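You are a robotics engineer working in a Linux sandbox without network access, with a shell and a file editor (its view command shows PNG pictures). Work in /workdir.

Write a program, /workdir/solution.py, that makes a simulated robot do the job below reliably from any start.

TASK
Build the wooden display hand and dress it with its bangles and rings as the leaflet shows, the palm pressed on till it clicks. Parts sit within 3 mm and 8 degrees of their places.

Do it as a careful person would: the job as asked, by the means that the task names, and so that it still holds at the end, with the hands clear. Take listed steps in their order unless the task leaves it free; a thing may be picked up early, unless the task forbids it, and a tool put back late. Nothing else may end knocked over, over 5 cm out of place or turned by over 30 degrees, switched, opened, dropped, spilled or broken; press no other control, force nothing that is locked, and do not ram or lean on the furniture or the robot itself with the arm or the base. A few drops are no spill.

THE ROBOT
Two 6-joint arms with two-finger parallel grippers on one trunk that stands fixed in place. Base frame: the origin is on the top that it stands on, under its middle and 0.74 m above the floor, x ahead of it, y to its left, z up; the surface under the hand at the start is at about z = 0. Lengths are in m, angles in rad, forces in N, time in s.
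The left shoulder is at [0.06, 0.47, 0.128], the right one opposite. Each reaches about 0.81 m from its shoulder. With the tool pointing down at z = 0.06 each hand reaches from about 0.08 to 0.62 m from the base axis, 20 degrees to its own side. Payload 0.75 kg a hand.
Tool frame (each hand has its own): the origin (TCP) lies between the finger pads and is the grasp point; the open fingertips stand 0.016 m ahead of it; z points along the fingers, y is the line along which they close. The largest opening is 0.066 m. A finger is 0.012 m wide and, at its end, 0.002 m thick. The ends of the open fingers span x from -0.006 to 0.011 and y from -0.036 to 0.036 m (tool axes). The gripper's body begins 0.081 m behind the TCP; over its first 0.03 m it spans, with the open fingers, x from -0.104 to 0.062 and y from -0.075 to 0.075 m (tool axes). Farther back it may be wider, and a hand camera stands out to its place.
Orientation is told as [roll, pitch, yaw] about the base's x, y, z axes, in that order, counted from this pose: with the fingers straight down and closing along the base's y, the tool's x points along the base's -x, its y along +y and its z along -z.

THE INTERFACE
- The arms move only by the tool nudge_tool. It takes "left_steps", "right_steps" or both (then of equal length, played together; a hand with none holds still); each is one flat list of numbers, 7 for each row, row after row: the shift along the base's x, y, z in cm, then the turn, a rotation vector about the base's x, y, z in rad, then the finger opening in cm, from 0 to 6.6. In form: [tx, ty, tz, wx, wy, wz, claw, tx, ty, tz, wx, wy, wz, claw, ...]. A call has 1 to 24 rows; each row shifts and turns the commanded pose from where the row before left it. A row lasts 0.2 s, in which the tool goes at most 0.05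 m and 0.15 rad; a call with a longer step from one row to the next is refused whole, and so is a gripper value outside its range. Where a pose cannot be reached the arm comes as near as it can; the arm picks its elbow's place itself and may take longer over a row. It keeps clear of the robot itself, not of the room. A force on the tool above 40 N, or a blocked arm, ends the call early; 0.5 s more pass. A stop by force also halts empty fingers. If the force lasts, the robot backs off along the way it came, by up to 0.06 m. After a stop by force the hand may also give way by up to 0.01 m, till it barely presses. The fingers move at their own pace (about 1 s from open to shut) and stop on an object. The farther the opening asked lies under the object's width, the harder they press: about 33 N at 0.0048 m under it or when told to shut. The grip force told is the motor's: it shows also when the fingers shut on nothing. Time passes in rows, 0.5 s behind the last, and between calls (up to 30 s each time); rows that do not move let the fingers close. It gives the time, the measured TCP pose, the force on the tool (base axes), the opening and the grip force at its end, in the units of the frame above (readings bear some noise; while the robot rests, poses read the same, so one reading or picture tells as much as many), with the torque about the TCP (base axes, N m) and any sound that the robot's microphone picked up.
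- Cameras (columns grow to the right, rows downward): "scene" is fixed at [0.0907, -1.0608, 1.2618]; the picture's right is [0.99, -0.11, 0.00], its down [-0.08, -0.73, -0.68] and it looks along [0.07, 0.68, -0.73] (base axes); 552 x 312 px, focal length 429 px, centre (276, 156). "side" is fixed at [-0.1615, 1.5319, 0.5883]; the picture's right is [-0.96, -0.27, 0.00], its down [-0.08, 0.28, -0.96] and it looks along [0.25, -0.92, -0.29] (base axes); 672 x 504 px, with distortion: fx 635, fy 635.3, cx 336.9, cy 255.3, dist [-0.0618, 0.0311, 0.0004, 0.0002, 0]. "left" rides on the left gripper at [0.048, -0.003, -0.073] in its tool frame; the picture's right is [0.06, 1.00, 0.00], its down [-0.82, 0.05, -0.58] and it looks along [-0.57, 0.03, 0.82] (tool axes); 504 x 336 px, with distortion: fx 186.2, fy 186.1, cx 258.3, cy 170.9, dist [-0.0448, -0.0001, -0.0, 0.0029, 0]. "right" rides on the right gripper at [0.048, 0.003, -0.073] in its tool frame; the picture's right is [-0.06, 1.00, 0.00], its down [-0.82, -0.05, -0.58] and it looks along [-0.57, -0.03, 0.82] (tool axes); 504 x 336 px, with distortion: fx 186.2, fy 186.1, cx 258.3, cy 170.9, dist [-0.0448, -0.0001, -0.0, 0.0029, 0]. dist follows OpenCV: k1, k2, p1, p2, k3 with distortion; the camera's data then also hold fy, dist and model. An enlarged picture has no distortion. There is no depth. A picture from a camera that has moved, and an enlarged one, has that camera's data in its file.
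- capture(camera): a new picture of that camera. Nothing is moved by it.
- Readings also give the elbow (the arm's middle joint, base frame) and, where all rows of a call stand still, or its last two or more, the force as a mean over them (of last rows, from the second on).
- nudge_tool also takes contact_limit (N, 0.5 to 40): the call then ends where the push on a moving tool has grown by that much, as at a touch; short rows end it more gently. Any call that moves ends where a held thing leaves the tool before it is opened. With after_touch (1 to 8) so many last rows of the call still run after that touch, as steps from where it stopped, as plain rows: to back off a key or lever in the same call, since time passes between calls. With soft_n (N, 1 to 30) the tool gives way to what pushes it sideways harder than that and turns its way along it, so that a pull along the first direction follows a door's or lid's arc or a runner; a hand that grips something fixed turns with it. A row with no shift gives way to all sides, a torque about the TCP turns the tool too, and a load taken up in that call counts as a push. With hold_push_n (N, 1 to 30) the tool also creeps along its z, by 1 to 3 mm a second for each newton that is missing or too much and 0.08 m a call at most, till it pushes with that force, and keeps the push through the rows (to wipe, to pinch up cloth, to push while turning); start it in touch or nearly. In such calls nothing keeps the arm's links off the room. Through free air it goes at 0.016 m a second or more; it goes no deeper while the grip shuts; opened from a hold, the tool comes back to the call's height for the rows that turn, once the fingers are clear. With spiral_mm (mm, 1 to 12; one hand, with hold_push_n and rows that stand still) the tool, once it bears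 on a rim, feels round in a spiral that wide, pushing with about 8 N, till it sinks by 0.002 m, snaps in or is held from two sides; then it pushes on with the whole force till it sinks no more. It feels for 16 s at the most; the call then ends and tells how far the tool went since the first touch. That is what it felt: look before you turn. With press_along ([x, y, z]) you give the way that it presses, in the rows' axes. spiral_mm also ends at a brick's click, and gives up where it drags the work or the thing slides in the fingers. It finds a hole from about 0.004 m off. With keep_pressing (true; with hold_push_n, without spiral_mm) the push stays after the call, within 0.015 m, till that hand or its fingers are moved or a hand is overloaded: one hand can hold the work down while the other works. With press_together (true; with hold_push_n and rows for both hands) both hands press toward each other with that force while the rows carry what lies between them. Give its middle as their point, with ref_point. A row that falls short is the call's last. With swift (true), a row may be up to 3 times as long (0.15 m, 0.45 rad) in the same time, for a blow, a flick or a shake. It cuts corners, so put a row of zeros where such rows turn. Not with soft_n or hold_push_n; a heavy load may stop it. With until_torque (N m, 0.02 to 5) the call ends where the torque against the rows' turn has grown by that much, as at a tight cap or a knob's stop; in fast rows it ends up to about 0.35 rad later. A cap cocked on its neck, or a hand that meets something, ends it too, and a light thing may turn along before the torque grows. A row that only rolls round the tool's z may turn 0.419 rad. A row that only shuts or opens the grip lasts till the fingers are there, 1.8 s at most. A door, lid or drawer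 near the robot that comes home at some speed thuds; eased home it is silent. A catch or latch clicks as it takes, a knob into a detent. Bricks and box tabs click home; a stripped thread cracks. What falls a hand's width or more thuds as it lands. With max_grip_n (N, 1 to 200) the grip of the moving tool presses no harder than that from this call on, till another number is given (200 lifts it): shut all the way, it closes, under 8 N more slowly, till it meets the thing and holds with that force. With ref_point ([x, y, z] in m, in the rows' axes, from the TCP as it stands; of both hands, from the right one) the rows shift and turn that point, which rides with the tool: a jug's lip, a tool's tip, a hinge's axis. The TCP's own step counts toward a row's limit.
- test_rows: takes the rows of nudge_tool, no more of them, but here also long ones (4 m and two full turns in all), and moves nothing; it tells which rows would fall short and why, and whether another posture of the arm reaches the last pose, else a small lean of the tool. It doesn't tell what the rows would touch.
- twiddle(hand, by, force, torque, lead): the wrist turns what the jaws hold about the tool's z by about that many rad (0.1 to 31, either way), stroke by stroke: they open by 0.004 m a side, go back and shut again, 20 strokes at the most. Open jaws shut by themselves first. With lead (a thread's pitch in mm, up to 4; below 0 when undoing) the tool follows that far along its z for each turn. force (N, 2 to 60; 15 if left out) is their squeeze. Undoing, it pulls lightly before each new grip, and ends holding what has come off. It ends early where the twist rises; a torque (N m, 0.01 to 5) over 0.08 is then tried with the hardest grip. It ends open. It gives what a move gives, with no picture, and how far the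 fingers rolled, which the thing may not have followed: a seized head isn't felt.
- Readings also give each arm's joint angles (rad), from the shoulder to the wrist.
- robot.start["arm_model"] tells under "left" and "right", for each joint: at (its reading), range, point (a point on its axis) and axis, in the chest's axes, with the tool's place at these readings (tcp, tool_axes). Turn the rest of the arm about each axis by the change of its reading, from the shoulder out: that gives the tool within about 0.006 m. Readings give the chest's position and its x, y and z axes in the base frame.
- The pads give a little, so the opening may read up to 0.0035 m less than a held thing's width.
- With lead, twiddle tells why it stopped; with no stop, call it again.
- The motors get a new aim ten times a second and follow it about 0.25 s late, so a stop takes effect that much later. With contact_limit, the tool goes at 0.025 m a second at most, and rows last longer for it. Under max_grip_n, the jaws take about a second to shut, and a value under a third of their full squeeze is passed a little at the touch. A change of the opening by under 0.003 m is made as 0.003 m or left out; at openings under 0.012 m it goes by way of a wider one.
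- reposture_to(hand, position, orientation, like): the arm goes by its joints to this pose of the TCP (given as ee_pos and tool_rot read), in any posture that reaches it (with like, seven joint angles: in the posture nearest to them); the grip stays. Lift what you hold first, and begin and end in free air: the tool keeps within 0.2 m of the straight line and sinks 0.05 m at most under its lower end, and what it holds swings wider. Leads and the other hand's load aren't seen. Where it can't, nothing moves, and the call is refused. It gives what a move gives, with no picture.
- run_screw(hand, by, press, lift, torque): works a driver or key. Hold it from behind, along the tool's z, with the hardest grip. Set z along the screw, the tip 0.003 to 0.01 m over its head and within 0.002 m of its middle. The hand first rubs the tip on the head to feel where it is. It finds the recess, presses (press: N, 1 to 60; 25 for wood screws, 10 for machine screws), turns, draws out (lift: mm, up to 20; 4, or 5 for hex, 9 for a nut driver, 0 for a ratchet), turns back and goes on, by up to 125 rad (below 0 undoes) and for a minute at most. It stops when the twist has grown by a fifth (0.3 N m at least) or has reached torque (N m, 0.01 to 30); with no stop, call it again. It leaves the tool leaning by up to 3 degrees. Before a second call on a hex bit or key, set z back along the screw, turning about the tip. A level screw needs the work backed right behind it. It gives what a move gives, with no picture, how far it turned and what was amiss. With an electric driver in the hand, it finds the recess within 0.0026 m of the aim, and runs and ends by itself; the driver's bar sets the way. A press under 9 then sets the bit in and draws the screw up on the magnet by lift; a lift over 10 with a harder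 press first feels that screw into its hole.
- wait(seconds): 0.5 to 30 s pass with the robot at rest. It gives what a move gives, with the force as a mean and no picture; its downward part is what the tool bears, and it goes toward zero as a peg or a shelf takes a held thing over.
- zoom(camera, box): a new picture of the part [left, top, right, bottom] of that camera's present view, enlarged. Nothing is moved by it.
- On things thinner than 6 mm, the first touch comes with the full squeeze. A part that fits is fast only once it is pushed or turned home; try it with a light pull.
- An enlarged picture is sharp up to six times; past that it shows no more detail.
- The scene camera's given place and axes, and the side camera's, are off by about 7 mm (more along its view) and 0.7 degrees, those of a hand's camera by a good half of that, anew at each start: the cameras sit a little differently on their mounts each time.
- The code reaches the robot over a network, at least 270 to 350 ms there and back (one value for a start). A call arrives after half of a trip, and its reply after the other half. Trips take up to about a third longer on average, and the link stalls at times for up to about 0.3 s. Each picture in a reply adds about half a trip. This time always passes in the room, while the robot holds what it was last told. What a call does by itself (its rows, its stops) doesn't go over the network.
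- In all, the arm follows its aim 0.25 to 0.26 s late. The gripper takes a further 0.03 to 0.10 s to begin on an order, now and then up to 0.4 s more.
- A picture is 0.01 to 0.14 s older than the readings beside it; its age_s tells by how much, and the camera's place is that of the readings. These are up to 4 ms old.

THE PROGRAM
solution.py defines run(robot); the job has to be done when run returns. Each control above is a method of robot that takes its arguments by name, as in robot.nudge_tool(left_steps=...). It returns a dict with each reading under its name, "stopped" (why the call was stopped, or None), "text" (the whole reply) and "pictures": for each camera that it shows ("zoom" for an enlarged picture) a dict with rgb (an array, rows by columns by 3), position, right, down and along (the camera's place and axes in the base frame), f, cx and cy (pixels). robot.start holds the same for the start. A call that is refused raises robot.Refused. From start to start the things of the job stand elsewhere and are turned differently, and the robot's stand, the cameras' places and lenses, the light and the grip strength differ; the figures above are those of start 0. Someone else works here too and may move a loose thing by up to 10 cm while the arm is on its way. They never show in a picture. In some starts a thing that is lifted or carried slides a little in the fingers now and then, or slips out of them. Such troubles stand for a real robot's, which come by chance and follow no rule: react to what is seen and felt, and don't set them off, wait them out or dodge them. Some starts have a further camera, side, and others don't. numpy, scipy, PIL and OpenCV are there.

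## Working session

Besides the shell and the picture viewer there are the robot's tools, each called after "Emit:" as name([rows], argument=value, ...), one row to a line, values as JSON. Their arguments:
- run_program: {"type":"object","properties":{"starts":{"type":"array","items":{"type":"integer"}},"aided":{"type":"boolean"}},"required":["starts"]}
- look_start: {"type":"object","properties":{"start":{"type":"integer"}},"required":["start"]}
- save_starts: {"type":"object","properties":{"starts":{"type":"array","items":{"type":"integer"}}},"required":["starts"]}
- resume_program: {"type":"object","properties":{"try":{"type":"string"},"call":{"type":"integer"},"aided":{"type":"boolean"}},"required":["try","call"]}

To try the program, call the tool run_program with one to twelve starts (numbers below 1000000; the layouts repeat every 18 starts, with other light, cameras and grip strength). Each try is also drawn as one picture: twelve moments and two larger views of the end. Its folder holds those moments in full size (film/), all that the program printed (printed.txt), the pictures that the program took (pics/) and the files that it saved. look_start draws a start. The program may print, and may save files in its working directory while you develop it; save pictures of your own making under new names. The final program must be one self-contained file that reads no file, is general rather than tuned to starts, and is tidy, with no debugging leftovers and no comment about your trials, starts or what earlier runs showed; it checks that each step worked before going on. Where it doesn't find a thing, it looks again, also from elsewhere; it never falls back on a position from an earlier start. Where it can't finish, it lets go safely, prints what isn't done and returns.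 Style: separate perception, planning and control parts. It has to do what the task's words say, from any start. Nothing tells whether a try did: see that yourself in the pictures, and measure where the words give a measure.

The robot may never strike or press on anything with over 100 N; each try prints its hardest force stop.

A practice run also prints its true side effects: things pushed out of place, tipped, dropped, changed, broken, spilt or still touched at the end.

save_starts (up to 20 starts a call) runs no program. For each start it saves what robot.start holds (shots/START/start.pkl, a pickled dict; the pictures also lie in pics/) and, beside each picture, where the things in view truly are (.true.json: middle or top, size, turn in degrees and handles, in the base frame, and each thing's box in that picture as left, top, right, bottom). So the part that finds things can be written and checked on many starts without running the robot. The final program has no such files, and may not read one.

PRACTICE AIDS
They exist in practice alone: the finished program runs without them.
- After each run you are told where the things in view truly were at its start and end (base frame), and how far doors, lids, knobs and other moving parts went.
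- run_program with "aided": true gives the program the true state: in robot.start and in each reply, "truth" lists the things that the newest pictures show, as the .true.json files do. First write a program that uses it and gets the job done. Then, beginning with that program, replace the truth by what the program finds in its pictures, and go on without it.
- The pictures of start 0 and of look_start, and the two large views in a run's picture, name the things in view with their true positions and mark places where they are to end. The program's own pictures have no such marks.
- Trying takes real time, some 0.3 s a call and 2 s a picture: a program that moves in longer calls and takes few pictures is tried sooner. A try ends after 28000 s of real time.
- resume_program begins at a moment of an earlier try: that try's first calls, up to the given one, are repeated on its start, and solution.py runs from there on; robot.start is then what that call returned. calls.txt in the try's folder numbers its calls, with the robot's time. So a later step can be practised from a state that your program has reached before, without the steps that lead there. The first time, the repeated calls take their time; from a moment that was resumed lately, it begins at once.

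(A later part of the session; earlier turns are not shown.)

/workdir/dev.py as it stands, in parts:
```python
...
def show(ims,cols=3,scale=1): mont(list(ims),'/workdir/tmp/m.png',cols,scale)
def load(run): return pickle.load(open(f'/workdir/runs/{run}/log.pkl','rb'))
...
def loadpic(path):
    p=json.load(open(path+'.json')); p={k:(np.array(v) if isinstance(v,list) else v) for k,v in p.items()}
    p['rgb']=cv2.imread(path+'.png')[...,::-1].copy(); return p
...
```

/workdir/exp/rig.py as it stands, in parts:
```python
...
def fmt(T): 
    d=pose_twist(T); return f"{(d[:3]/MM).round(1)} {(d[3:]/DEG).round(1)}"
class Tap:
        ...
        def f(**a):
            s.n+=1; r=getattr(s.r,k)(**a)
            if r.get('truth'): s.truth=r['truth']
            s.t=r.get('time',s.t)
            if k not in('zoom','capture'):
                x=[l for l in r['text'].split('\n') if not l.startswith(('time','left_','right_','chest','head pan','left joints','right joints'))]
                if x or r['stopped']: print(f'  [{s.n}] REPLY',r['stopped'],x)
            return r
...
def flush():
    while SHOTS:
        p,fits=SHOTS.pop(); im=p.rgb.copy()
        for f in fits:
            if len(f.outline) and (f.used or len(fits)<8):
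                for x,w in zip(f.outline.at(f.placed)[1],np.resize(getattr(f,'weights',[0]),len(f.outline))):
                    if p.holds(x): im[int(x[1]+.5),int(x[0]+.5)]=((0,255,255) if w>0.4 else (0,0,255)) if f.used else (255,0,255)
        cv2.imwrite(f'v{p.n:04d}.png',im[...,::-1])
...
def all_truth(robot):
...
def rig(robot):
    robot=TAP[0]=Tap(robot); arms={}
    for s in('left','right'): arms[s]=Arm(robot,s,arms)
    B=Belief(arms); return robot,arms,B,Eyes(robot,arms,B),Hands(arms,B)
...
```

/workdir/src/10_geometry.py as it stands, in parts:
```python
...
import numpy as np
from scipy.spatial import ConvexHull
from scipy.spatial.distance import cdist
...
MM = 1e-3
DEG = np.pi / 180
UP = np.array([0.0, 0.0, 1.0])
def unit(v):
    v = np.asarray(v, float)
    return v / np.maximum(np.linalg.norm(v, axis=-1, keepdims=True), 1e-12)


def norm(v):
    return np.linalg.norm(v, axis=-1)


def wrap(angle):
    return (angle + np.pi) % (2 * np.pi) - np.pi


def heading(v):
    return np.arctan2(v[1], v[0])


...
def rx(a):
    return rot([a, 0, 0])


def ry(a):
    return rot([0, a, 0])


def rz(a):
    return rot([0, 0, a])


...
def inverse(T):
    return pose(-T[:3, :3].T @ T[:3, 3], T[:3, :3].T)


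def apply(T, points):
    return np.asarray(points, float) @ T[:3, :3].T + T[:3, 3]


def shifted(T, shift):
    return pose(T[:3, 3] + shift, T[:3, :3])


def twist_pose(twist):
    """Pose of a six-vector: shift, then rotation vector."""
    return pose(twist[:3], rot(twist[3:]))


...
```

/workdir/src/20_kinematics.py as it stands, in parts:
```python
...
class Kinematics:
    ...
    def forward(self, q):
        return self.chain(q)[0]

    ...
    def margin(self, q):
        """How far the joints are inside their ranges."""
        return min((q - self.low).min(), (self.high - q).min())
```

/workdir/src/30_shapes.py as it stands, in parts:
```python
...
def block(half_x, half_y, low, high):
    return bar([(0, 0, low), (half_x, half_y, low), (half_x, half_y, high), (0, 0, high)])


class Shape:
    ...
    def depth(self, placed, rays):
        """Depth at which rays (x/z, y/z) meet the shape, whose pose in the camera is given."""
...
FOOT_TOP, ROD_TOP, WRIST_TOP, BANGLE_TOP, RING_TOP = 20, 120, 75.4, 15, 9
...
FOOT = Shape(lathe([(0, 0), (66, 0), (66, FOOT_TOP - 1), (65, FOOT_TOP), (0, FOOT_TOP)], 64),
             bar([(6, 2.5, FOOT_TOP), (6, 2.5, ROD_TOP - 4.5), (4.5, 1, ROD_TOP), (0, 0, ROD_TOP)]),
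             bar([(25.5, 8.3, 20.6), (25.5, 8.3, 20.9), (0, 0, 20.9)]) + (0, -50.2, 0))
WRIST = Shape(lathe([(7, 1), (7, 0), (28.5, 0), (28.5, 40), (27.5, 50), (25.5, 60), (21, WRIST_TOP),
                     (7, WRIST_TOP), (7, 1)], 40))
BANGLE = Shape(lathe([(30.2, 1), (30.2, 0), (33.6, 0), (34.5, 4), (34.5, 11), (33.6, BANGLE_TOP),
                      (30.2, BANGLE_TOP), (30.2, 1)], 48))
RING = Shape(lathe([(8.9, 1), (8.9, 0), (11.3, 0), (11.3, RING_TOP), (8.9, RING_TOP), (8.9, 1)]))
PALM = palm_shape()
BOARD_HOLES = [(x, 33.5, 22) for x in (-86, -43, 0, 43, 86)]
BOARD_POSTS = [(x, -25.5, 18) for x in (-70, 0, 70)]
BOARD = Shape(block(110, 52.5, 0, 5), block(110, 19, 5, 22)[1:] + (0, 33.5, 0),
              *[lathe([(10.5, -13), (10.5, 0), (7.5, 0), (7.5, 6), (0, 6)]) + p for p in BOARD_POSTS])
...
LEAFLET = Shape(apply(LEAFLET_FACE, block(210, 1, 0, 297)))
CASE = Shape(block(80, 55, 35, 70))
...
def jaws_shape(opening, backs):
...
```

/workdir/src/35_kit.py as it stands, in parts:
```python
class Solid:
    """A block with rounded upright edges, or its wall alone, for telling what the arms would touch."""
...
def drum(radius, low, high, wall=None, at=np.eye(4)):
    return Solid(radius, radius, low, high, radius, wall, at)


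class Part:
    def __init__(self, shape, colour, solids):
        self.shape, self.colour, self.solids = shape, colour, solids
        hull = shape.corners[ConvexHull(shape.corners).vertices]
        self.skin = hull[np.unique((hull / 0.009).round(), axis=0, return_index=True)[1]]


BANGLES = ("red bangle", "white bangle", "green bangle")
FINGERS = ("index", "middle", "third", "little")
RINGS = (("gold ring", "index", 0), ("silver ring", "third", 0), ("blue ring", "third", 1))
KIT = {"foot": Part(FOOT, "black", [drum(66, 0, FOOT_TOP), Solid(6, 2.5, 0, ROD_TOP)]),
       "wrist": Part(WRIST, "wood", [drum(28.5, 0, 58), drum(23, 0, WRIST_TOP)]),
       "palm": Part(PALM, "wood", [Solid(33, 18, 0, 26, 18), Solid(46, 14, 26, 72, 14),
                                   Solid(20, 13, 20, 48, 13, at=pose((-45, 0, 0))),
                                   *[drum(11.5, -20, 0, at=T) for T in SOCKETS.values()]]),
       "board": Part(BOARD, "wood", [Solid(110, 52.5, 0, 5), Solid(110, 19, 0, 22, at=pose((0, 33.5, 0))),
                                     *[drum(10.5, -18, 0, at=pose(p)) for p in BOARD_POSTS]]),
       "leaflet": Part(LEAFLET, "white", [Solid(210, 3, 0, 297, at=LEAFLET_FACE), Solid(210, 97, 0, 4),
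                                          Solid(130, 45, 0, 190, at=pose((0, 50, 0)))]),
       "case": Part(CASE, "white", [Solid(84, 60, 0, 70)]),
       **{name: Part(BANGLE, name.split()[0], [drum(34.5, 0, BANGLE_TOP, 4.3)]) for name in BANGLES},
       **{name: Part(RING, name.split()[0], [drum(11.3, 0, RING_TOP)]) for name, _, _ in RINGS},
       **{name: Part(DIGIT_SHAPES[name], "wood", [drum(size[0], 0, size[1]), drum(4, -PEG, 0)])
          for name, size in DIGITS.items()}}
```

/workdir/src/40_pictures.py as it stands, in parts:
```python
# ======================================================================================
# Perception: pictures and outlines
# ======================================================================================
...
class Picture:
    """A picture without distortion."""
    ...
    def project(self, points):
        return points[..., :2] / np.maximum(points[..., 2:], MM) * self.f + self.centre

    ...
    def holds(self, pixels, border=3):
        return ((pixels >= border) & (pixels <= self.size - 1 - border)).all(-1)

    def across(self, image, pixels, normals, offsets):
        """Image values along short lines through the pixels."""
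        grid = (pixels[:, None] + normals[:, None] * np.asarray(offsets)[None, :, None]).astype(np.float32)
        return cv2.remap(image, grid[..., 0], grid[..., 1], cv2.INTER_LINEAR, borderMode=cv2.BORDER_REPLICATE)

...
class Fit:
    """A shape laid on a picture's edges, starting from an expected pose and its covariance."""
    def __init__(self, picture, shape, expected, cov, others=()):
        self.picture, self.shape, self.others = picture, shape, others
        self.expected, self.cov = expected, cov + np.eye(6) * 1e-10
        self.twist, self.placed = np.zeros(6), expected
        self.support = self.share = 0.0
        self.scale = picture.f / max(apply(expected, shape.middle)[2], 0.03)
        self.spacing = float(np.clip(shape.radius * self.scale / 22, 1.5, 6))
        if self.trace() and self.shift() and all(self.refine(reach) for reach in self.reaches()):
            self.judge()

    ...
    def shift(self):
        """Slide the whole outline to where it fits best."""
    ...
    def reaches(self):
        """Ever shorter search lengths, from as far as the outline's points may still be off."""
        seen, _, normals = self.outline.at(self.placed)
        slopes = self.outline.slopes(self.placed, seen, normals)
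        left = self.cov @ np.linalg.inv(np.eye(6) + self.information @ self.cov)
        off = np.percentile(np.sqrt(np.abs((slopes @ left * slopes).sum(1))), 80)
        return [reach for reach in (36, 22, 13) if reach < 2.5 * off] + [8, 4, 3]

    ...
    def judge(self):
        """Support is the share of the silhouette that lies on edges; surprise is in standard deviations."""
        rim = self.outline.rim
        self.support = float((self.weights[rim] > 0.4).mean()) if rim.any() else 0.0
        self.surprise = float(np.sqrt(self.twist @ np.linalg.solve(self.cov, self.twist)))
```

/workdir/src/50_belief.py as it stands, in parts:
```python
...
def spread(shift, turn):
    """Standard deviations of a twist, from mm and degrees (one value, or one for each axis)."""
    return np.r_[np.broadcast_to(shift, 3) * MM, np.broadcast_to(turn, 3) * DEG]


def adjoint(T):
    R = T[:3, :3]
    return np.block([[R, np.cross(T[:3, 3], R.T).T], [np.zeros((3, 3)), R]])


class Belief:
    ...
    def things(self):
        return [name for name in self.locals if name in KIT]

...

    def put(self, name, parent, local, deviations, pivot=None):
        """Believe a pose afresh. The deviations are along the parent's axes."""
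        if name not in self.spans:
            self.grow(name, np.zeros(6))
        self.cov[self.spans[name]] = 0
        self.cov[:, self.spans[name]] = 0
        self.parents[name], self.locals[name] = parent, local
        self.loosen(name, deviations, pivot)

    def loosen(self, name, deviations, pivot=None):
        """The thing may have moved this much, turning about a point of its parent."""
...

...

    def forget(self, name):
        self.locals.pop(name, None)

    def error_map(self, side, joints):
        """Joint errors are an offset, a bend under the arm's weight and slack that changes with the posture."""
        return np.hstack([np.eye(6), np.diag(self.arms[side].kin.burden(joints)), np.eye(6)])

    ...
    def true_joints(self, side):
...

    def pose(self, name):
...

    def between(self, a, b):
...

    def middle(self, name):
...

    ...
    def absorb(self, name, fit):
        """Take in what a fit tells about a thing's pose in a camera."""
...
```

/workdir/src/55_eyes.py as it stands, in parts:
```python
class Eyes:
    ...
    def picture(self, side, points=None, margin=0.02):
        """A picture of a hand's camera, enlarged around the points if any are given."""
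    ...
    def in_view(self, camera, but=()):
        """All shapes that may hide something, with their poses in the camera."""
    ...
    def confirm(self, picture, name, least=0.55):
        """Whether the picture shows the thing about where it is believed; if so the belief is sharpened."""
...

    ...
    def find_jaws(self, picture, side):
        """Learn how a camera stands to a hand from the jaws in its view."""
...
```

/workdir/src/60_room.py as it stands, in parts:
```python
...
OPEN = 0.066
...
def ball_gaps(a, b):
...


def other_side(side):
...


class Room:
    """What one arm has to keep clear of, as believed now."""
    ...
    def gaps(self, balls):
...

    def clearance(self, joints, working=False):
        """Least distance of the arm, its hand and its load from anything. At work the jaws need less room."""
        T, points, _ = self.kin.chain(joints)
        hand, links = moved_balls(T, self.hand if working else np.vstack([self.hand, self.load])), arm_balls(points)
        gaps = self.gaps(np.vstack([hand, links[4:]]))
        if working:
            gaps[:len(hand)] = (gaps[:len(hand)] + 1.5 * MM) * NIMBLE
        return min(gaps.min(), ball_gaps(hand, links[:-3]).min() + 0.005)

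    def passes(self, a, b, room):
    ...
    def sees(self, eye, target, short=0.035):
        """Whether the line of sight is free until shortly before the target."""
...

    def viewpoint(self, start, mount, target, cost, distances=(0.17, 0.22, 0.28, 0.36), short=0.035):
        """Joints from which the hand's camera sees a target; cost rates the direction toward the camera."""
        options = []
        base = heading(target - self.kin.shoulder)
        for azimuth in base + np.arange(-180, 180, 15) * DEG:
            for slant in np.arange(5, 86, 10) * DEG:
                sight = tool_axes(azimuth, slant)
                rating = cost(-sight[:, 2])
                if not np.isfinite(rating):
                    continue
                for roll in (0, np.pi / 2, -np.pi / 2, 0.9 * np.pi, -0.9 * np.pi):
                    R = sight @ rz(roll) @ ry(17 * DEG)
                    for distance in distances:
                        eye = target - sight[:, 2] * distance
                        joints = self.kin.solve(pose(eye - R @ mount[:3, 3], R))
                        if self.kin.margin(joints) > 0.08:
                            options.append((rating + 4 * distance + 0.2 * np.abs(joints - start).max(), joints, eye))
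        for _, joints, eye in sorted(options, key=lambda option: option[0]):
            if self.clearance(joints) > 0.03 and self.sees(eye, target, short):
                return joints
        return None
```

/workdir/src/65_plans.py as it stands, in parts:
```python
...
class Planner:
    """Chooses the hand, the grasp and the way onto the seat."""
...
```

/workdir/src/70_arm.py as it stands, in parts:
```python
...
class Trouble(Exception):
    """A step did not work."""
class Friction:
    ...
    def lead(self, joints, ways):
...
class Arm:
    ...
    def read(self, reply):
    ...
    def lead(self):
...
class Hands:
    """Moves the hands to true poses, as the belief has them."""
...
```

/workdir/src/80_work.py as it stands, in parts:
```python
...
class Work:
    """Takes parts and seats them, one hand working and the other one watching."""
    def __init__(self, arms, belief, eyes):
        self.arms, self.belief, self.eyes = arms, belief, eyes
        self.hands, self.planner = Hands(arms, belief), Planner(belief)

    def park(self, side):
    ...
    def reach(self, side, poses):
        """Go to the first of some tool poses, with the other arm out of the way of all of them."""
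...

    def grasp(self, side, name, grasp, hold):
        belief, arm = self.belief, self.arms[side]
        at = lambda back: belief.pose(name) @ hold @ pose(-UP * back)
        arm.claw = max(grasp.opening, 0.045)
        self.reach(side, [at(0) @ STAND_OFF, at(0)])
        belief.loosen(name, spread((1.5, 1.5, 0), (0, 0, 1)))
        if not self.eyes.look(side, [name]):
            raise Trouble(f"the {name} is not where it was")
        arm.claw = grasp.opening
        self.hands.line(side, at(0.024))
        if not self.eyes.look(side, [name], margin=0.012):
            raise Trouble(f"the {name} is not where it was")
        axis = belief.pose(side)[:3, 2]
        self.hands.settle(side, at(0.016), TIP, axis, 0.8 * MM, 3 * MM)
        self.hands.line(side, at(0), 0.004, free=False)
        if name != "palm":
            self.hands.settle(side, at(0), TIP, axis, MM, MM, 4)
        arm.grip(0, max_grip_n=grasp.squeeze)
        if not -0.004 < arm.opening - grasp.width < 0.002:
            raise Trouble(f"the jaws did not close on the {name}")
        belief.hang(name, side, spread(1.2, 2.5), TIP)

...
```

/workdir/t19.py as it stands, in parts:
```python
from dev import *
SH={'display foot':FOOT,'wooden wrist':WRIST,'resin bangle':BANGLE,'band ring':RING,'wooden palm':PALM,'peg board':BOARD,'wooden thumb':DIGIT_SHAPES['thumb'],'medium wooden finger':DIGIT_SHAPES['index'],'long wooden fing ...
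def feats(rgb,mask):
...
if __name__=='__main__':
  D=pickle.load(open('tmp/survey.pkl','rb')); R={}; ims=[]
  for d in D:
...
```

View /workdir/tmp/m.png

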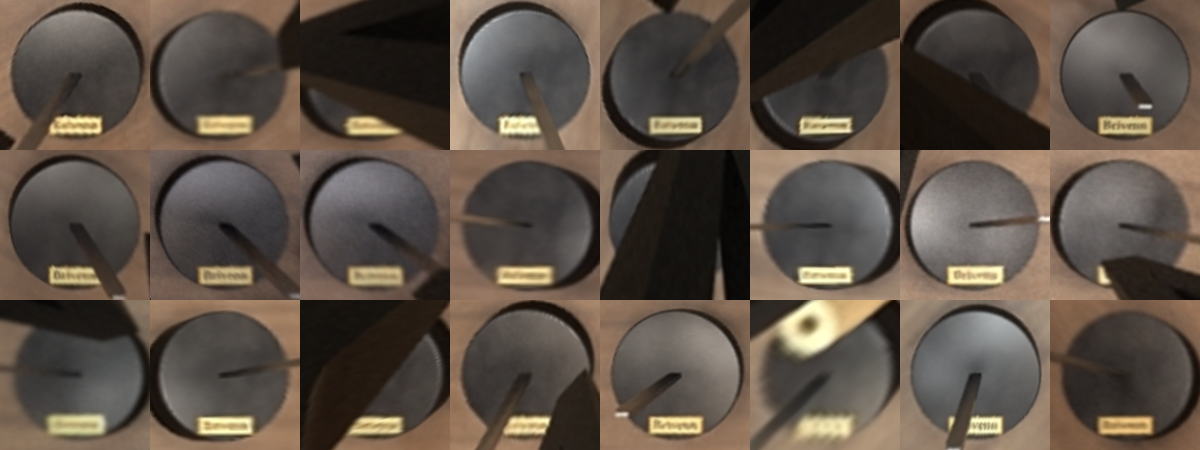

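```bash
cd /workdir && python3 - <<'EOF'
import re
s=open('src/35_kit.py').read()
s=s.replace('''class Part:
    def __init__(self, shape, colour, solids):
        self.shape, self.colour, self.solids = shape, colour, solids
''','''class Part:
    """Girth (mm) is the radius of the largest circle inside its outline as it lies on the table."""

    def __init__(self, shape, colour, girth, solids):
        self.shape, self.colour, self.girth, self.solids = shape, colour, girth * MM, solids
''')
s=s.replace('Part(FOOT, "black", [','Part(FOOT, "black", 66, [').replace('Part(WRIST, "wood", [','Part(WRIST, "wood", 28, [').replace('Part(PALM, "wood", [','Part(PALM, "wood", 38, [').replace('Part(BOARD, "wood", [','Part(BOARD, "wood", 52, [').replace('Part(LEAFLET, "white", [','Part(LEAFLET, "white", 140, [').replace('Part(CASE, "white", [','Part(CASE, "white", 55, [').replace('Part(BANGLE, name.split()[0], [','Part(BANGLE, name.split()[0], 34, [').replace('Part(RING, name.split()[0], [','Part(RING, name.split()[0], 11, [').replace('"wood", [drum(size[0]','"wood", size[0], [drum(size[0]')
for a in ('Solid(20, 13','*[drum(11.5','*[drum(10.5'): s=s.replace('  '+a,'      '+a)
s=s.replace('  Solid(130, 45','       Solid(130, 45')
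open('src/35_kit.py','w').write(s)
EOF
cat > src/45_table.py <<'EOF'
# ======================================================================================
# Perception: colours on the table
# ======================================================================================

TABLE_LOW, TABLE_HIGH = np.array([-0.17, -0.62]), np.array([0.72, 0.62])
COLOURS = {"wood": lambda light, red, yellow: (yellow + 0.3 * np.maximum(light, 0) > 0.1) & (abs(red + 0.02) < 0.23),
           "red": lambda light, red, yellow: red > 0.18,
           "green": lambda light, red, yellow: (red < -0.25) & (yellow > 0),
           "white": lambda light, red, yellow: (light > 0.1) & (light - red - 2 * yellow > 0.3) & (yellow < 0.05),
           "black": lambda light, red, yellow: red + yellow + 0.3 * light < -0.2,
           "gold": lambda light, red, yellow: yellow > 0.15,
           "blue": lambda light, red, yellow: yellow < -0.22,
           "silver": lambda light, red, yellow: (red + yellow < -0.1) & (yellow > -0.3)}


def tints(rgb, table):
    """Lightness, redness and yellowness of colours, compared with the table's."""
    r, g, b = np.moveaxis(np.log((rgb / np.maximum(table, 1) + 0.1) / 1.1), -1, 0)
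    return (r + g + b) / 3, r - g, g - b


def disc(radius):
    return cv2.getStructuringElement(cv2.MORPH_ELLIPSE, (2 * radius + 1,) * 2)


class TableView:
    """A wide picture laid on the table top. Pixels are open where they show the top or something unknown."""

    def __init__(self, picture, camera):
        self.picture, self.eye = picture, camera[:3, 3]
        rays = picture.rays(np.stack(np.meshgrid(*map(np.arange, picture.size)), -1))
        self.rays = rays @ camera[:3, :2].T + camera[:3, 2]
        self.depth = self.eye[2] / np.maximum(-self.rays[..., 2], 0.01)
        ground = self.eye[:2] + self.rays[..., :2] * self.depth[..., None]
        self.open = ((ground > TABLE_LOW) & (ground < TABLE_HIGH)).all(-1) & (unit(self.rays)[..., 2] < -0.45)
        self.open &= picture.rgb.any(-1)
        self.smooth = cv2.GaussianBlur(picture.rgb.astype(np.float32), (0, 0), 0.7)

    def cover(self, shape, placed, border):
        """Close the pixels of a shape, whose pose in the camera is given."""
        mask = np.zeros(self.open.shape, np.uint8)
        quads = apply(placed, shape.quads)
        for quad in self.picture.project(quads[(quads[..., 2] > 0.005).all(1)]):
            cv2.fillConvexPoly(mask, np.round(quad).astype(np.int32), 1)
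        self.open &= cv2.dilate(mask, disc(border)) == 0

    def spots(self, part, height):
        """Points at this height where a patch has about the part's colour and girth, the likeliest first."""
        if self.open.sum() < 2000:
            return []
        mask = COLOURS[part.colour](*tints(self.smooth, np.median(self.smooth[self.open], 0))) & self.open
        mask = cv2.morphologyEx(mask.astype(np.uint8), cv2.MORPH_CLOSE, disc(1 + int(part.girth / 0.018)))
        for contour in cv2.findContours(mask, cv2.RETR_EXTERNAL, cv2.CHAIN_APPROX_SIMPLE)[0]:
            cv2.fillPoly(mask, [cv2.convexHull(contour) if part.shape in (BANGLE, RING) else contour], 1)
        inside = cv2.distanceTransform(np.pad(mask, 1), cv2.DIST_L2, 5)[1:-1, 1:-1]
        girth = inside * self.depth * (1 - height / self.eye[2]) / self.picture.f / part.girth
        count, labels, _, middles = cv2.connectedComponentsWithStats((girth > 0.55).astype(np.uint8))
        spots = []
        for k in range(1, count):
            x, y = np.round(middles[k]).astype(int)
            misfit = abs(np.log(girth[labels == k].max()))
            if misfit < 0.5 and self.rays[y, x, 2] < 0:
                spots.append((misfit, self.eye + self.rays[y, x] * (height - self.eye[2]) / self.rays[y, x, 2]))
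        return [spot for _, spot in sorted(spots, key=lambda spot: spot[0])[:3]]


EOF
cat > t22.py <<'EOF'
from t19 import *
D=pickle.load(open('tmp/survey.pkl','rb')); R={}; ims=[]; t0=time.time()
NM={'foot':'display foot','board':'peg board','palm':'wooden palm','wrist':'wooden wrist','thumb':'wooden thumb','red bangle':'resin bangle','green bangle':'resin bangle','white bangle':'resin bangle'}
per={}
for d in D:
    p=Picture(loadpic(d['f']),'c'); V=inverse(d['C']); side='left' if 'left' in d['f'] else 'right'
    mount=twist_pose(np.r_[np.array([47.8,2.9 if side=='right' else -2.9,-72.8])*MM,np.array([-26.88,-28.56,90.2] if side=='right' else [-28.07,-26.47,83.6])*DEG])
    v=TableView(p,d['C']); v.cover(jaws_shape(0.066,(90,65,52,0)),inverse(mount),8); im=p.rgb.copy(); bad=False
    for n,m in NM.items():
        part=KIT[n]; h=0.025 if n=='palm' else 0.015 if n=='foot' else part.shape.middle[2]+(0.013 if n=='thumb' else 0)
        Ts=[T for T,k in d['S'] if k==m]; sp=v.spots(part,h); r=R.setdefault(n,[0,0,[]]); hit=False
        for s in sp:
            e=[norm((apply(T,part.shape.middle)-s)[:2]) for T in Ts]
            if min(e)<0.04: r[0]+=1; r[2].append(min(e)); hit=True; T=Ts[np.argmin(e)]; break
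            else: r[1]+=1; cv2.putText(im,n[:3],tuple(p.project(apply(V,s)).astype(int)),0,0.5,(255,0,255),2)
        per.setdefault(d['s'],{}).setdefault(n,0); per[d['s']][n]+=hit
        if hit:
            cv2.putText(im,n[:3],tuple(p.project(apply(V,s)).astype(int)),0,0.5,(0,255,255),2)
            v.cover(part.shape,V@T,3)
            if n=='board':
                for T,k in d['S']:
                    if 'finger' in k: v.cover(SH[k],V@T,3)
    im[~v.open]//=2; ims.append(im)
for n,r in R.items(): print(n,'hit',r[0],'false',r[1],'err mm',np.percentile(r[2],(50,90,100)).round(3)*1e3,[per[s][n] for s in per])
print(time.time()-t0); a=int(sys.argv[1]); show(ims[a:a+8],4,0.75)
EOF
python3 t22.py 24
```

```text
foot hit 45 false 40 err mm [15. 20. 35.] [4, 3, 2, 5, 2, 5, 3, 6, 4, 4, 2, 5]
board hit 24 false 76 err mm [18. 36. 38.] [1, 1, 1, 1, 2, 4, 1, 2, 4, 0, 4, 3]
palm hit 36 false 79 err mm [13. 26. 34.] [2, 4, 4, 4, 2, 1, 2, 3, 2, 5, 2, 5]
wrist hit 41 false 59 err mm [ 4. 26. 34.] [4, 6, 6, 1, 2, 4, 1, 3, 2, 4, 5, 3]
thumb hit 36 false 140 err mm [ 7. 12. 22.] [4, 2, 3, 1, 2, 2, 4, 4, 4, 4, 3, 3]
red bangle hit 29 false 0 err mm [ 3. 13. 23.] [5, 3, 1, 2, 2, 1, 2, 6, 2, 1, 1, 3]
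green bangle hit 39 false 0 err mm [ 2. 10. 16.] [3, 4, 1, 5, 3, 3, 5, 1, 3, 4, 4, 3]
white bangle hit 42 false 50 err mm [ 5. 11. 31.] [5, 4, 3, 5, 4, 2, 4, 4, 2, 2, 4, 3]
11.021502256393433
```

View /workdir/tmp/m.png

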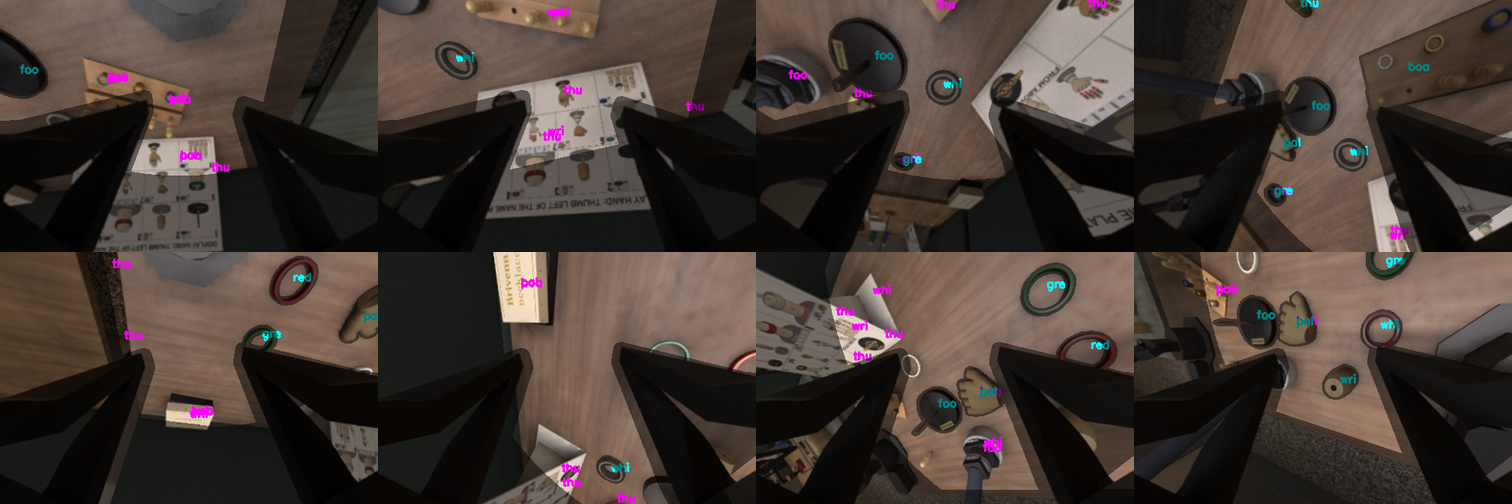

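```bash
cd /workdir && python3 - <<'EOF'
s=open('src/35_kit.py').read()
s=s.replace('Part(BANGLE, name.split()[0], 34','Part(BANGLE, "resin", 34').replace('Part(RING, name.split()[0], 11','Part(RING, "metal", 11').replace('Part(FOOT, "black", 66','Part(FOOT, "iron", 62').replace('"white", 140','"card", 140').replace('"white", 55','"card", 55').replace('Part(BOARD, "wood", 52','Part(BOARD, "wood", 46')
s=s.replace('shape, colour, girth','shape, material, girth').replace('self.colour','self.material')
open('src/35_kit.py','w').write(s)
s=open('src/45_table.py').read()
a=s.index('COLOURS = '); b=s.index('def tints')
s=s[:a]+'''LOOKS = {"wood": lambda light, red, yellow: (yellow + 0.3 * np.maximum(light, 0) > 0.1) & (abs(red + 0.02) < 0.23),
         "resin": lambda light, red, yellow: ((red > 0.15) | (red < -0.25) & (yellow > 0)
                                              | (light > 0.1) & (light - red - 2 * yellow > 0.3) & (yellow < 0.05)),
         "iron": lambda light, red, yellow: red + yellow + 0.3 * light < -0.2,
         "metal": lambda light, red, yellow: (abs(yellow) > 0.12) | (red + yellow < -0.12) | (light > 0.25),
         "card": lambda light, red, yellow: light > 0.25}


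'''+s[b:]
s=s.replace('COLOURS[part.colour]','LOOKS[part.material]')
a=s.index('    def cover('); b=s.index('    def spots')
s=s[:a]+'''    def cover(self, shape, placed, border):
        """Close the pixels of a shape, whose pose in the camera is given."""
        self.open &= cv2.dilate(self.picture.silhouette(shape, placed), disc(border)) == 0

    def cover_balls(self, balls):
        sights = unit(self.rays).astype(np.float32)
        for *middle, radius in balls - (*self.eye, 0):
            self.open &= sights @ np.float32(middle) < np.sqrt(max(np.dot(middle, middle) - radius ** 2, 0))

    def shows(self, points):
        """Which points lie well inside the open pixels."""
        pixels = self.picture.project(apply(self.view, points))
        inner = cv2.distanceTransform(np.pad(self.open, 1).astype(np.uint8), cv2.DIST_L2, 5)[1:-1, 1:-1] > 14
        x, y = np.clip(pixels, 0, self.picture.size - 1).astype(int).T
        return inner[y, x]

'''+s[b:]
s=s.replace('self.picture, self.eye = picture, camera[:3, 3]','self.picture, self.eye, self.view = picture, camera[:3, 3], inverse(camera)')
open('src/45_table.py','w').write(s)

s=open('src/40_pictures.py').read()
s=s.replace('''    def across(self''','''    def silhouette(self, shape, placed):
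        mask = np.zeros(self.size[::-1], np.uint8)
        quads = apply(placed, shape.quads)
        for quad in self.project(quads[(quads[..., 2] > 0.005).all(1)]):
            cv2.fillConvexPoly(mask, np.round(quad).astype(np.int32), 1)
        return mask

    def across(self''')
s=s.replace('self.support = self.share = 0.0','self.support = self.share = self.surprise = 0.0\n        self.score = -np.inf')
s=s.replace('.sum(1))), 80)','.sum(1))), 90)')
s=s.replace('''        """Support is the share of the silhouette that lies on edges; surprise is in standard deviations."""
        rim = self.outline.rim
''','''        """Support is the share of the silhouette that lies on edges; surprise is in standard deviations.

        The score is the length of outline, in pixels, that lies on edges, less the length that does not.
        """
        rim = self.outline.rim
        self.score = float((2 * self.weights - 0.9).sum() * self.spacing)
''')
open('src/40_pictures.py','w').write(s)

s=open('src/50_belief.py').read()
s=s.replace('''    def error_map(''','''    def rename(self, old, new):
        """Deal the same names out anew."""
        for table in (self.spans, self.parents, self.locals):
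            table.update(dict(zip(new, [table[name] for name in old])))

    def error_map(''')
open('src/50_belief.py','w').write(s)
EOF
cat > src/57_finder.py <<'EOF'
def resting_poses(name):
    """The ways in which a thing can rest on the table, each with the turns that look different."""
    tilts = (95, -95) if name == "palm" else (0, 90) if KIT[name].girth < 0.03 else (0,)
    for tilt in tilts:
        R = rx(tilt * DEG)
        rest = pose(UP * max(-(KIT[name].shape.corners @ R[2]).min(), 0), R)
        yaws = np.arange(0, 360, 15) if tilt or name in ("board", "case") else [0]
        yield [pose((0, 0, 0), rz(yaw * DEG)) @ rest for yaw in yaws]


class Finder:
    """Finds the things whose places are not known."""

    def __init__(self, belief, eyes):
        self.belief, self.eyes = belief, eyes
        self.missing = ["leaflet", "board", "foot", "case", "palm", "wrist", *BANGLES, "thumb"]
        self.redness, self.leads = {}, []
        self.cells = np.array([(x, y, 0) for x in np.arange(-0.1, 0.66, 0.05) for y in np.arange(-0.55, 0.56, 0.05)])
        self.seen = np.zeros(len(self.cells), bool)

    def miss(self, name):
        if name not in self.missing:
            self.missing = sorted([*self.missing, name], key=lambda name: -KIT[name].girth)
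            self.seen[:], self.leads = False, []

    def best_guess(self, picture, name, parent, guesses, deviations):
        """The best fit that starts from one of the guessed poses, and that guess."""
        belief, camera = self.belief, picture.camera
        view, doubt = belief.between(camera, parent), belief.doubt(camera, parent)
        others = self.eyes.in_view(camera, [name, *self.missing])
        fits = []
        for guess in guesses:
            A, own = adjoint(inverse(guess)), adjoint(pose((0, 0, 0), guess[:3, :3].T)) * deviations
            fits.append((Fit(picture, KIT[name].shape, view @ guess, A @ doubt @ A.T + own @ own.T, others), guess))
        return max(fits, key=lambda pair: pair[0].score if pair[0].share > 0.55 and pair[0].surprise < 5 else -np.inf)

    def locate(self, picture, name, guesses, least=0.75):
        """Believe the thing on the table if one of the guesses leads to a good fit."""
        deviations = spread((30, 30, 0.3), (0.2, 0.2, 7 if len(guesses) > 1 else 0))
        fit, guess = self.best_guess(picture, name, None, guesses, deviations)
        if fit.support < least or fit.share <= 0.55 or fit.surprise >= 5:
            return False
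        self.belief.put(name, None, guess, deviations)
        self.belief.absorb(name, fit)
        if name == "foot" and not self.face_foot(picture):
            return False
        if name in BANGLES:
            self.redness[name] = self.tint(picture, name)[1]
        self.missing.remove(name)
        return True

    def face_foot(self, picture):
        """Turn the believed foot to where its bright name plate shows."""
        belief, angles = self.belief, np.arange(0, 360, 2) * DEG
        circle = np.c_[50.2 * np.sin(angles), -50.2 * np.cos(angles), np.full(180, FOOT_TOP)] * MM
        pixels = picture.project(apply(belief.between(picture.camera, "foot"), circle))
        tones = picture.across(picture.tones, pixels, pixels, [0])[:, 0]
        brass = (tones[:, 0] + 2 * tones[:, 2]) * picture.holds(pixels)
        brass = np.convolve(np.r_[brass[-14:], brass, brass[:14]], np.ones(29) / 29, "valid")
        if brass.max() < np.median(brass) + 60:
            return False
        belief.turn("foot", angles[brass.argmax()])
        belief.loosen("foot", spread(0, (0, 0, 8)))
        return self.eyes.confirm(picture, "foot")

    def tint(self, picture, name):
        """A thing's colour, compared with what lies around it."""
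        mask = picture.silhouette(KIT[name].shape, self.belief.between(picture.camera, name))
        around = cv2.dilate(mask, disc(12)) > cv2.dilate(mask, disc(4))
        return tints(picture.rgb[mask > 0].mean(0), np.median(picture.rgb[around], 0))

    def sort_bangles(self):
        self.belief.rename(sorted(BANGLES, key=self.redness.get, reverse=True), BANGLES)

    def read_board(self, side):
        """Tell the fingers on the board apart by their lengths, and the rings by their colours."""
        belief = self.belief
        picture = self.eyes.picture(side, apply(belief.pose("board"), block(110, 52, 0, 100).reshape(-1, 3) * MM), 0.01)
        if not self.eyes.confirm(picture, "board", 0.45):
            return False
        play, holes = spread((0.4, 0.4, 0.2), (1, 1, 0)), [pose(np.array(hole) * MM) for hole in BOARD_HOLES]
        fits = [[self.best_guess(picture, name, "board", [hole], play)[0] for hole in holes] for name in FINGERS]
        _, places = linear_sum_assignment([[-max(fit.score, 0) for fit in row] for row in fits])
        if min(row[k].support for row, k in zip(fits, places)) < 0.5:
            return False
        for name, k in zip(FINGERS, places):
            belief.put(name, "board", holes[k], play)
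        rings = [name for name, _, _ in RINGS]
        for name, post in zip(rings, BOARD_POSTS):
            belief.put(name, "board", pose(np.array(post) * MM), spread((0.6, 0.6, 0.2), 0.2))
        if not all(self.eyes.confirm(picture, name) for name in rings):
            return False
        belief.rename(sorted(rings, key=lambda name: -self.tint(picture, name)[2]), rings)
        return True

    def scan(self, side, room):
        """Take a wide picture, check the known things in it and look for the missing ones."""
        belief, eyes, camera = self.belief, self.eyes, side + " camera"
        picture = eyes.picture(side)
        eyes.find_jaws(picture, side)
        for name in sorted(belief.things(), key=lambda name: -KIT[name].girth):
            if belief.parents[name] is None and name not in self.missing and 0.02 < KIT[name].girth < 0.1:
                eyes.confirm(picture, name, 0.75)
        if "leaflet" in self.missing:
            self.locate(picture, "leaflet", [pose((x, y, 0), rz(yaw * DEG)) for x in (0.52, 0.6)
                                             for y in np.arange(-0.45, 0.5, 0.1) for yaw in (-105, -90, -75)])
        view = TableView(picture, belief.pose(camera))
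        view.cover(jaws_shape(belief.arms[side].opening, (90, 65, 52, 0)), belief.between(camera, side), 6)
        view.cover_balls(room.balls)
        self.seen |= view.shows(self.cells) | (room.distances(self.cells) < 0.02)
        covered = set()
        for name in [name for name in self.missing if name != "leaflet"]:
            for known in set(belief.things()) - set(self.missing) - covered:
                view.cover(KIT[known].shape, belief.between(camera, known), 3)
                covered.add(known)
            self.examine(side, name, view, room)

    def examine(self, side, name, view, room):
        """Look closely at each patch that may be the thing."""
        shape, rests = KIT[name].shape, list(resting_poses(name))
        height = FOOT_TOP * MM if name == "foot" else apply(rests[0][0], shape.middle)[2]
        for spot in view.spots(KIT[name], height):
            if room.distances(spot[None])[0] < 0:
                continue
            picture = self.eyes.picture(side, spot[None], 1.1 * shape.radius + 0.015)
            for rest in rests:
                if self.locate(picture, name, [shifted(T, (spot - apply(T, shape.middle)) * (1, 1, 0)) for T in rest]):
                    return
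            self.leads.append((name, spot))


EOF
python3 - <<'EOF'
s=open('/workdir/src/10_geometry.py').read()
s=s.replace('from scipy.spatial import ConvexHull','from scipy.optimize import linear_sum_assignment\nfrom scipy.spatial import ConvexHull')
open('/workdir/src/10_geometry.py','w').write(s)
s=open('/workdir/src/50_belief.py').read()
s=s.replace('''    def forget(self, name):
        self.locals.pop(name, None)
''','''    def turn(self, name, angle):
        """Turn a thing about its own axis and keep what is known of its place."""
        change, span = pose((0, 0, 0), rz(angle)), self.spans[name]
        A = adjoint(inverse(change))
        self.locals[name] = self.locals[name] @ change
        self.cov[span] = A @ self.cov[span]
        self.cov[:, span] = self.cov[:, span] @ A.T
''')
open('/workdir/src/50_belief.py','w').write(s)
s=open('/workdir/src/20_kinematics.py').read()
s=s.replace('''        """How far the joints are inside their ranges."""
        return min((q - self.low).min(), (self.high - q).min())
''','''        """How far the joints are inside their ranges, and the wrist is from the waist's axis."""
        out = self.upper * np.sin(q[1] + self.crank) + self.fore * np.sin(q[1] + q[2])
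        return min((q - self.low).min(), (self.high - q).min(), 8 * (out - 0.085))
''')
open('/workdir/src/20_kinematics.py','w').write(s)
s=open('/workdir/src/60_room.py').read()
s=s.replace('''        return min(gaps.min(), ball_gaps(hand, links[:-3]).min() + 0.005)
''','''        out = (points[3] - points[0]) @ rz(joints[0])[:, 0]
        return min(gaps.min(), ball_gaps(hand, links[:-3]).min() + 0.005, out - 0.05)
''')
s=s.replace('distances=(0.17, 0.22, 0.28, 0.36), short=0.035):','distances=(0.17, 0.22, 0.28, 0.36), short=0.035, aside=17 * DEG):').replace('ry(17 * DEG)','ry(aside)')
open('/workdir/src/60_room.py','w').write(s)
s=open('/workdir/src/80_work.py').read()
s=s.replace('self.hands, self.planner = Hands(arms, belief), Planner(belief)','self.hands, self.planner, self.finder = Hands(arms, belief), Planner(belief), Finder(belief, eyes)')
s=s.replace('''    def grasp(self''','''    def view(self, target, cost, distances, short=0.035):
        """Bring an empty hand's camera to see a point, and return its side."""
        belief = self.belief
        for side in sorted(self.arms, key=lambda side: norm(self.arms[side].kin.shoulder - target)):
            if belief.load(side):
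                continue
            joints = Room(belief, side, OPEN, self.finder.missing, alone=True).viewpoint(
                belief.true_joints(side), belief.locals[side + " camera"], target, cost, distances, short, 9 * DEG)
            if joints is not None:
                self.arms[side].claw = OPEN
                if not Room(belief, side).sees(apply(self.arms[side].kin.forward(joints), belief.locals[side + " camera"][:3, 3]), target, short):
                    self.park(other_side(side))
                self.reach(side, [self.arms[side].kin.forward(joints)])
                return side
        return None

    def scan(self, side):
        self.finder.scan(side, Room(self.belief, side, ignore=self.finder.missing))

    def search(self, around):
        """Look over the table, from a point outward, until nothing that is needed is missing."""
        finder = self.finder
        for rise, distances in ((0.92, (0.38, 0.44)), (0.75, (0.3, 0.36)), (0.98, (0.24, 0.3))):
            while set(finder.missing) - {"case"}:
                finder.leads = [(name, spot) for name, spot in finder.leads if name in finder.missing and name != "case"]
                unseen = finder.cells[~finder.seen]
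                if len(unseen):
                    gain = (cdist(unseen, unseen) < 0.16) @ np.exp(-norm(unseen - around) / 0.15)
                    target = unseen[gain.argmax()]
                elif finder.leads:
                    target = finder.leads[0][1]
                else:
                    break
                leads = [lead for lead in finder.leads if norm(lead[1] - target) > 0.06]
                side = self.view(target, lambda way: 4 * abs(way[2] - rise), distances, 0.1)
                if side:
                    self.scan(side)
                finder.seen |= norm(finder.cells - target) < 0.06
                if not len(unseen):
                    finder.leads = leads
            else:
                return
            finder.seen[:] = False
        raise Trouble("not found: " + ", ".join(name for name in finder.missing if name != "case"))

    def survey(self):
        belief, finder = self.belief, self.finder
        for y in (0.22, -0.22):
            if "leaflet" in finder.missing:
                side = self.view(np.array([0.55, y, 0.15]), lambda way: 6 * norm(way - (-0.7, 0, 0.7)), (0.45, 0.52), 0.25)
                if side:
                    self.scan(side)
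        self.search(np.array([0.25, 0, 0]))
        finder.sort_bangles()
        for front, rise in ((-1, 0.6), (1, 0.65), (-1, 0.8), (1, 0.45)):
            best = belief.pose("board")[:3, :3] @ (0, front * np.sqrt(1 - rise ** 2), rise)
            side = self.view(belief.middle("board") + UP * 0.03, lambda way: 4 * norm(way - best), (0.26, 0.32, 0.38), 0.1)
            if side and finder.read_board(side):
                return
        raise Trouble("the fingers and rings on the board could not be told apart")

    def grasp(self''',1)
open('/workdir/src/80_work.py','w').write(s)
s=open('/workdir/src/50_belief.py').read()
s=s.replace('''    def put(self''','''    def load(self, side):
        return [name for name in self.things() if self.parents[name] == side]

    def put(self''',1)
open('/workdir/src/50_belief.py','w').write(s)
s=open('/workdir/exp/rig.py').read()
s+='''
_bg=Finder.best_guess
def _b(self,picture,name,parent,guesses,*a):
    t=time.process_time(); n=len(SHOTS[-1][1]); r=_bg(self,picture,name,parent,guesses,*a); f=r[0]
    if SHOTS[-1][0] is picture: SHOTS[-1][1][n:]=[f]
    print(f"    [{picture.n}] GUESS {name} x{len(guesses)} sup {f.support:.2f} sh {f.share:.2f} sur {f.surprise:.1f} score {f.score:.0f} at {fmt(self.belief.pose(picture.camera)@f.placed)} {time.process_time()-t:.1f}s"); return r
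Finder.best_guess=_b
TN={'foot':'display foot','board':'peg board','palm':'wooden palm','wrist':'wooden wrist','thumb':'wooden thumb','index':'medium','third':'medium','middle':'long','little':'short','leaflet':'leaflet','case':'case'}
def compare(B,truth):
    out=[]
    for n in B.things():
        c=[t for t in truth if TN.get(n,n.split()[-1]) in t['name']]
        if c:
            t=min(c,key=lambda t:norm(B.middle(n)-t['centre'])); e=norm((B.middle(n)-t['centre'])[:2]) if n!='leaflet' else norm((B.pose(n)[:3,3]-t['centre'])[:2])
            y=wrap(heading(B.pose(n)[:3,0])-t['yaw']*DEG)/DEG if n in('foot','board','palm','leaflet') else 0
            out.append(f"{n[:4]} {e*1e3:.0f}"+(f"/{y:.0f}" if y else ''))
    return ' '.join(out)
'''
open('/workdir/exp/rig.py','w').write(s)
EOF
cat > exp/e8.py <<'EOF'
def run(robot):
    robot,arms,B,E,H=rig(robot); W=Work(arms,B,E); msg=''
    try:
        for s in arms:
            print(E.find_jaws(Picture(robot.start['pictures'][s],s+' camera'),s))
            H.shift(s,UP*0.05,0.03); W.park(s)
        W.survey()
    except Exception as e:
        import traceback; traceback.print_exc(file=sys.stdout); msg=repr(e)
    flush(); print(' '*1500); print(msg,compare(B,all_truth(robot)),'cpu %.0f'%time.process_time(),{k[0]:round(float(v),2) for k,v in W.finder.redness.items()},[int(B.locals[n][0,3]*1e3) for n in (*FINGERS,'gold ring','silver ring','blue ring') if n in B])
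EOF
./build.sh exp/rig.py exp/e8.py
```

```text
(no output)
```

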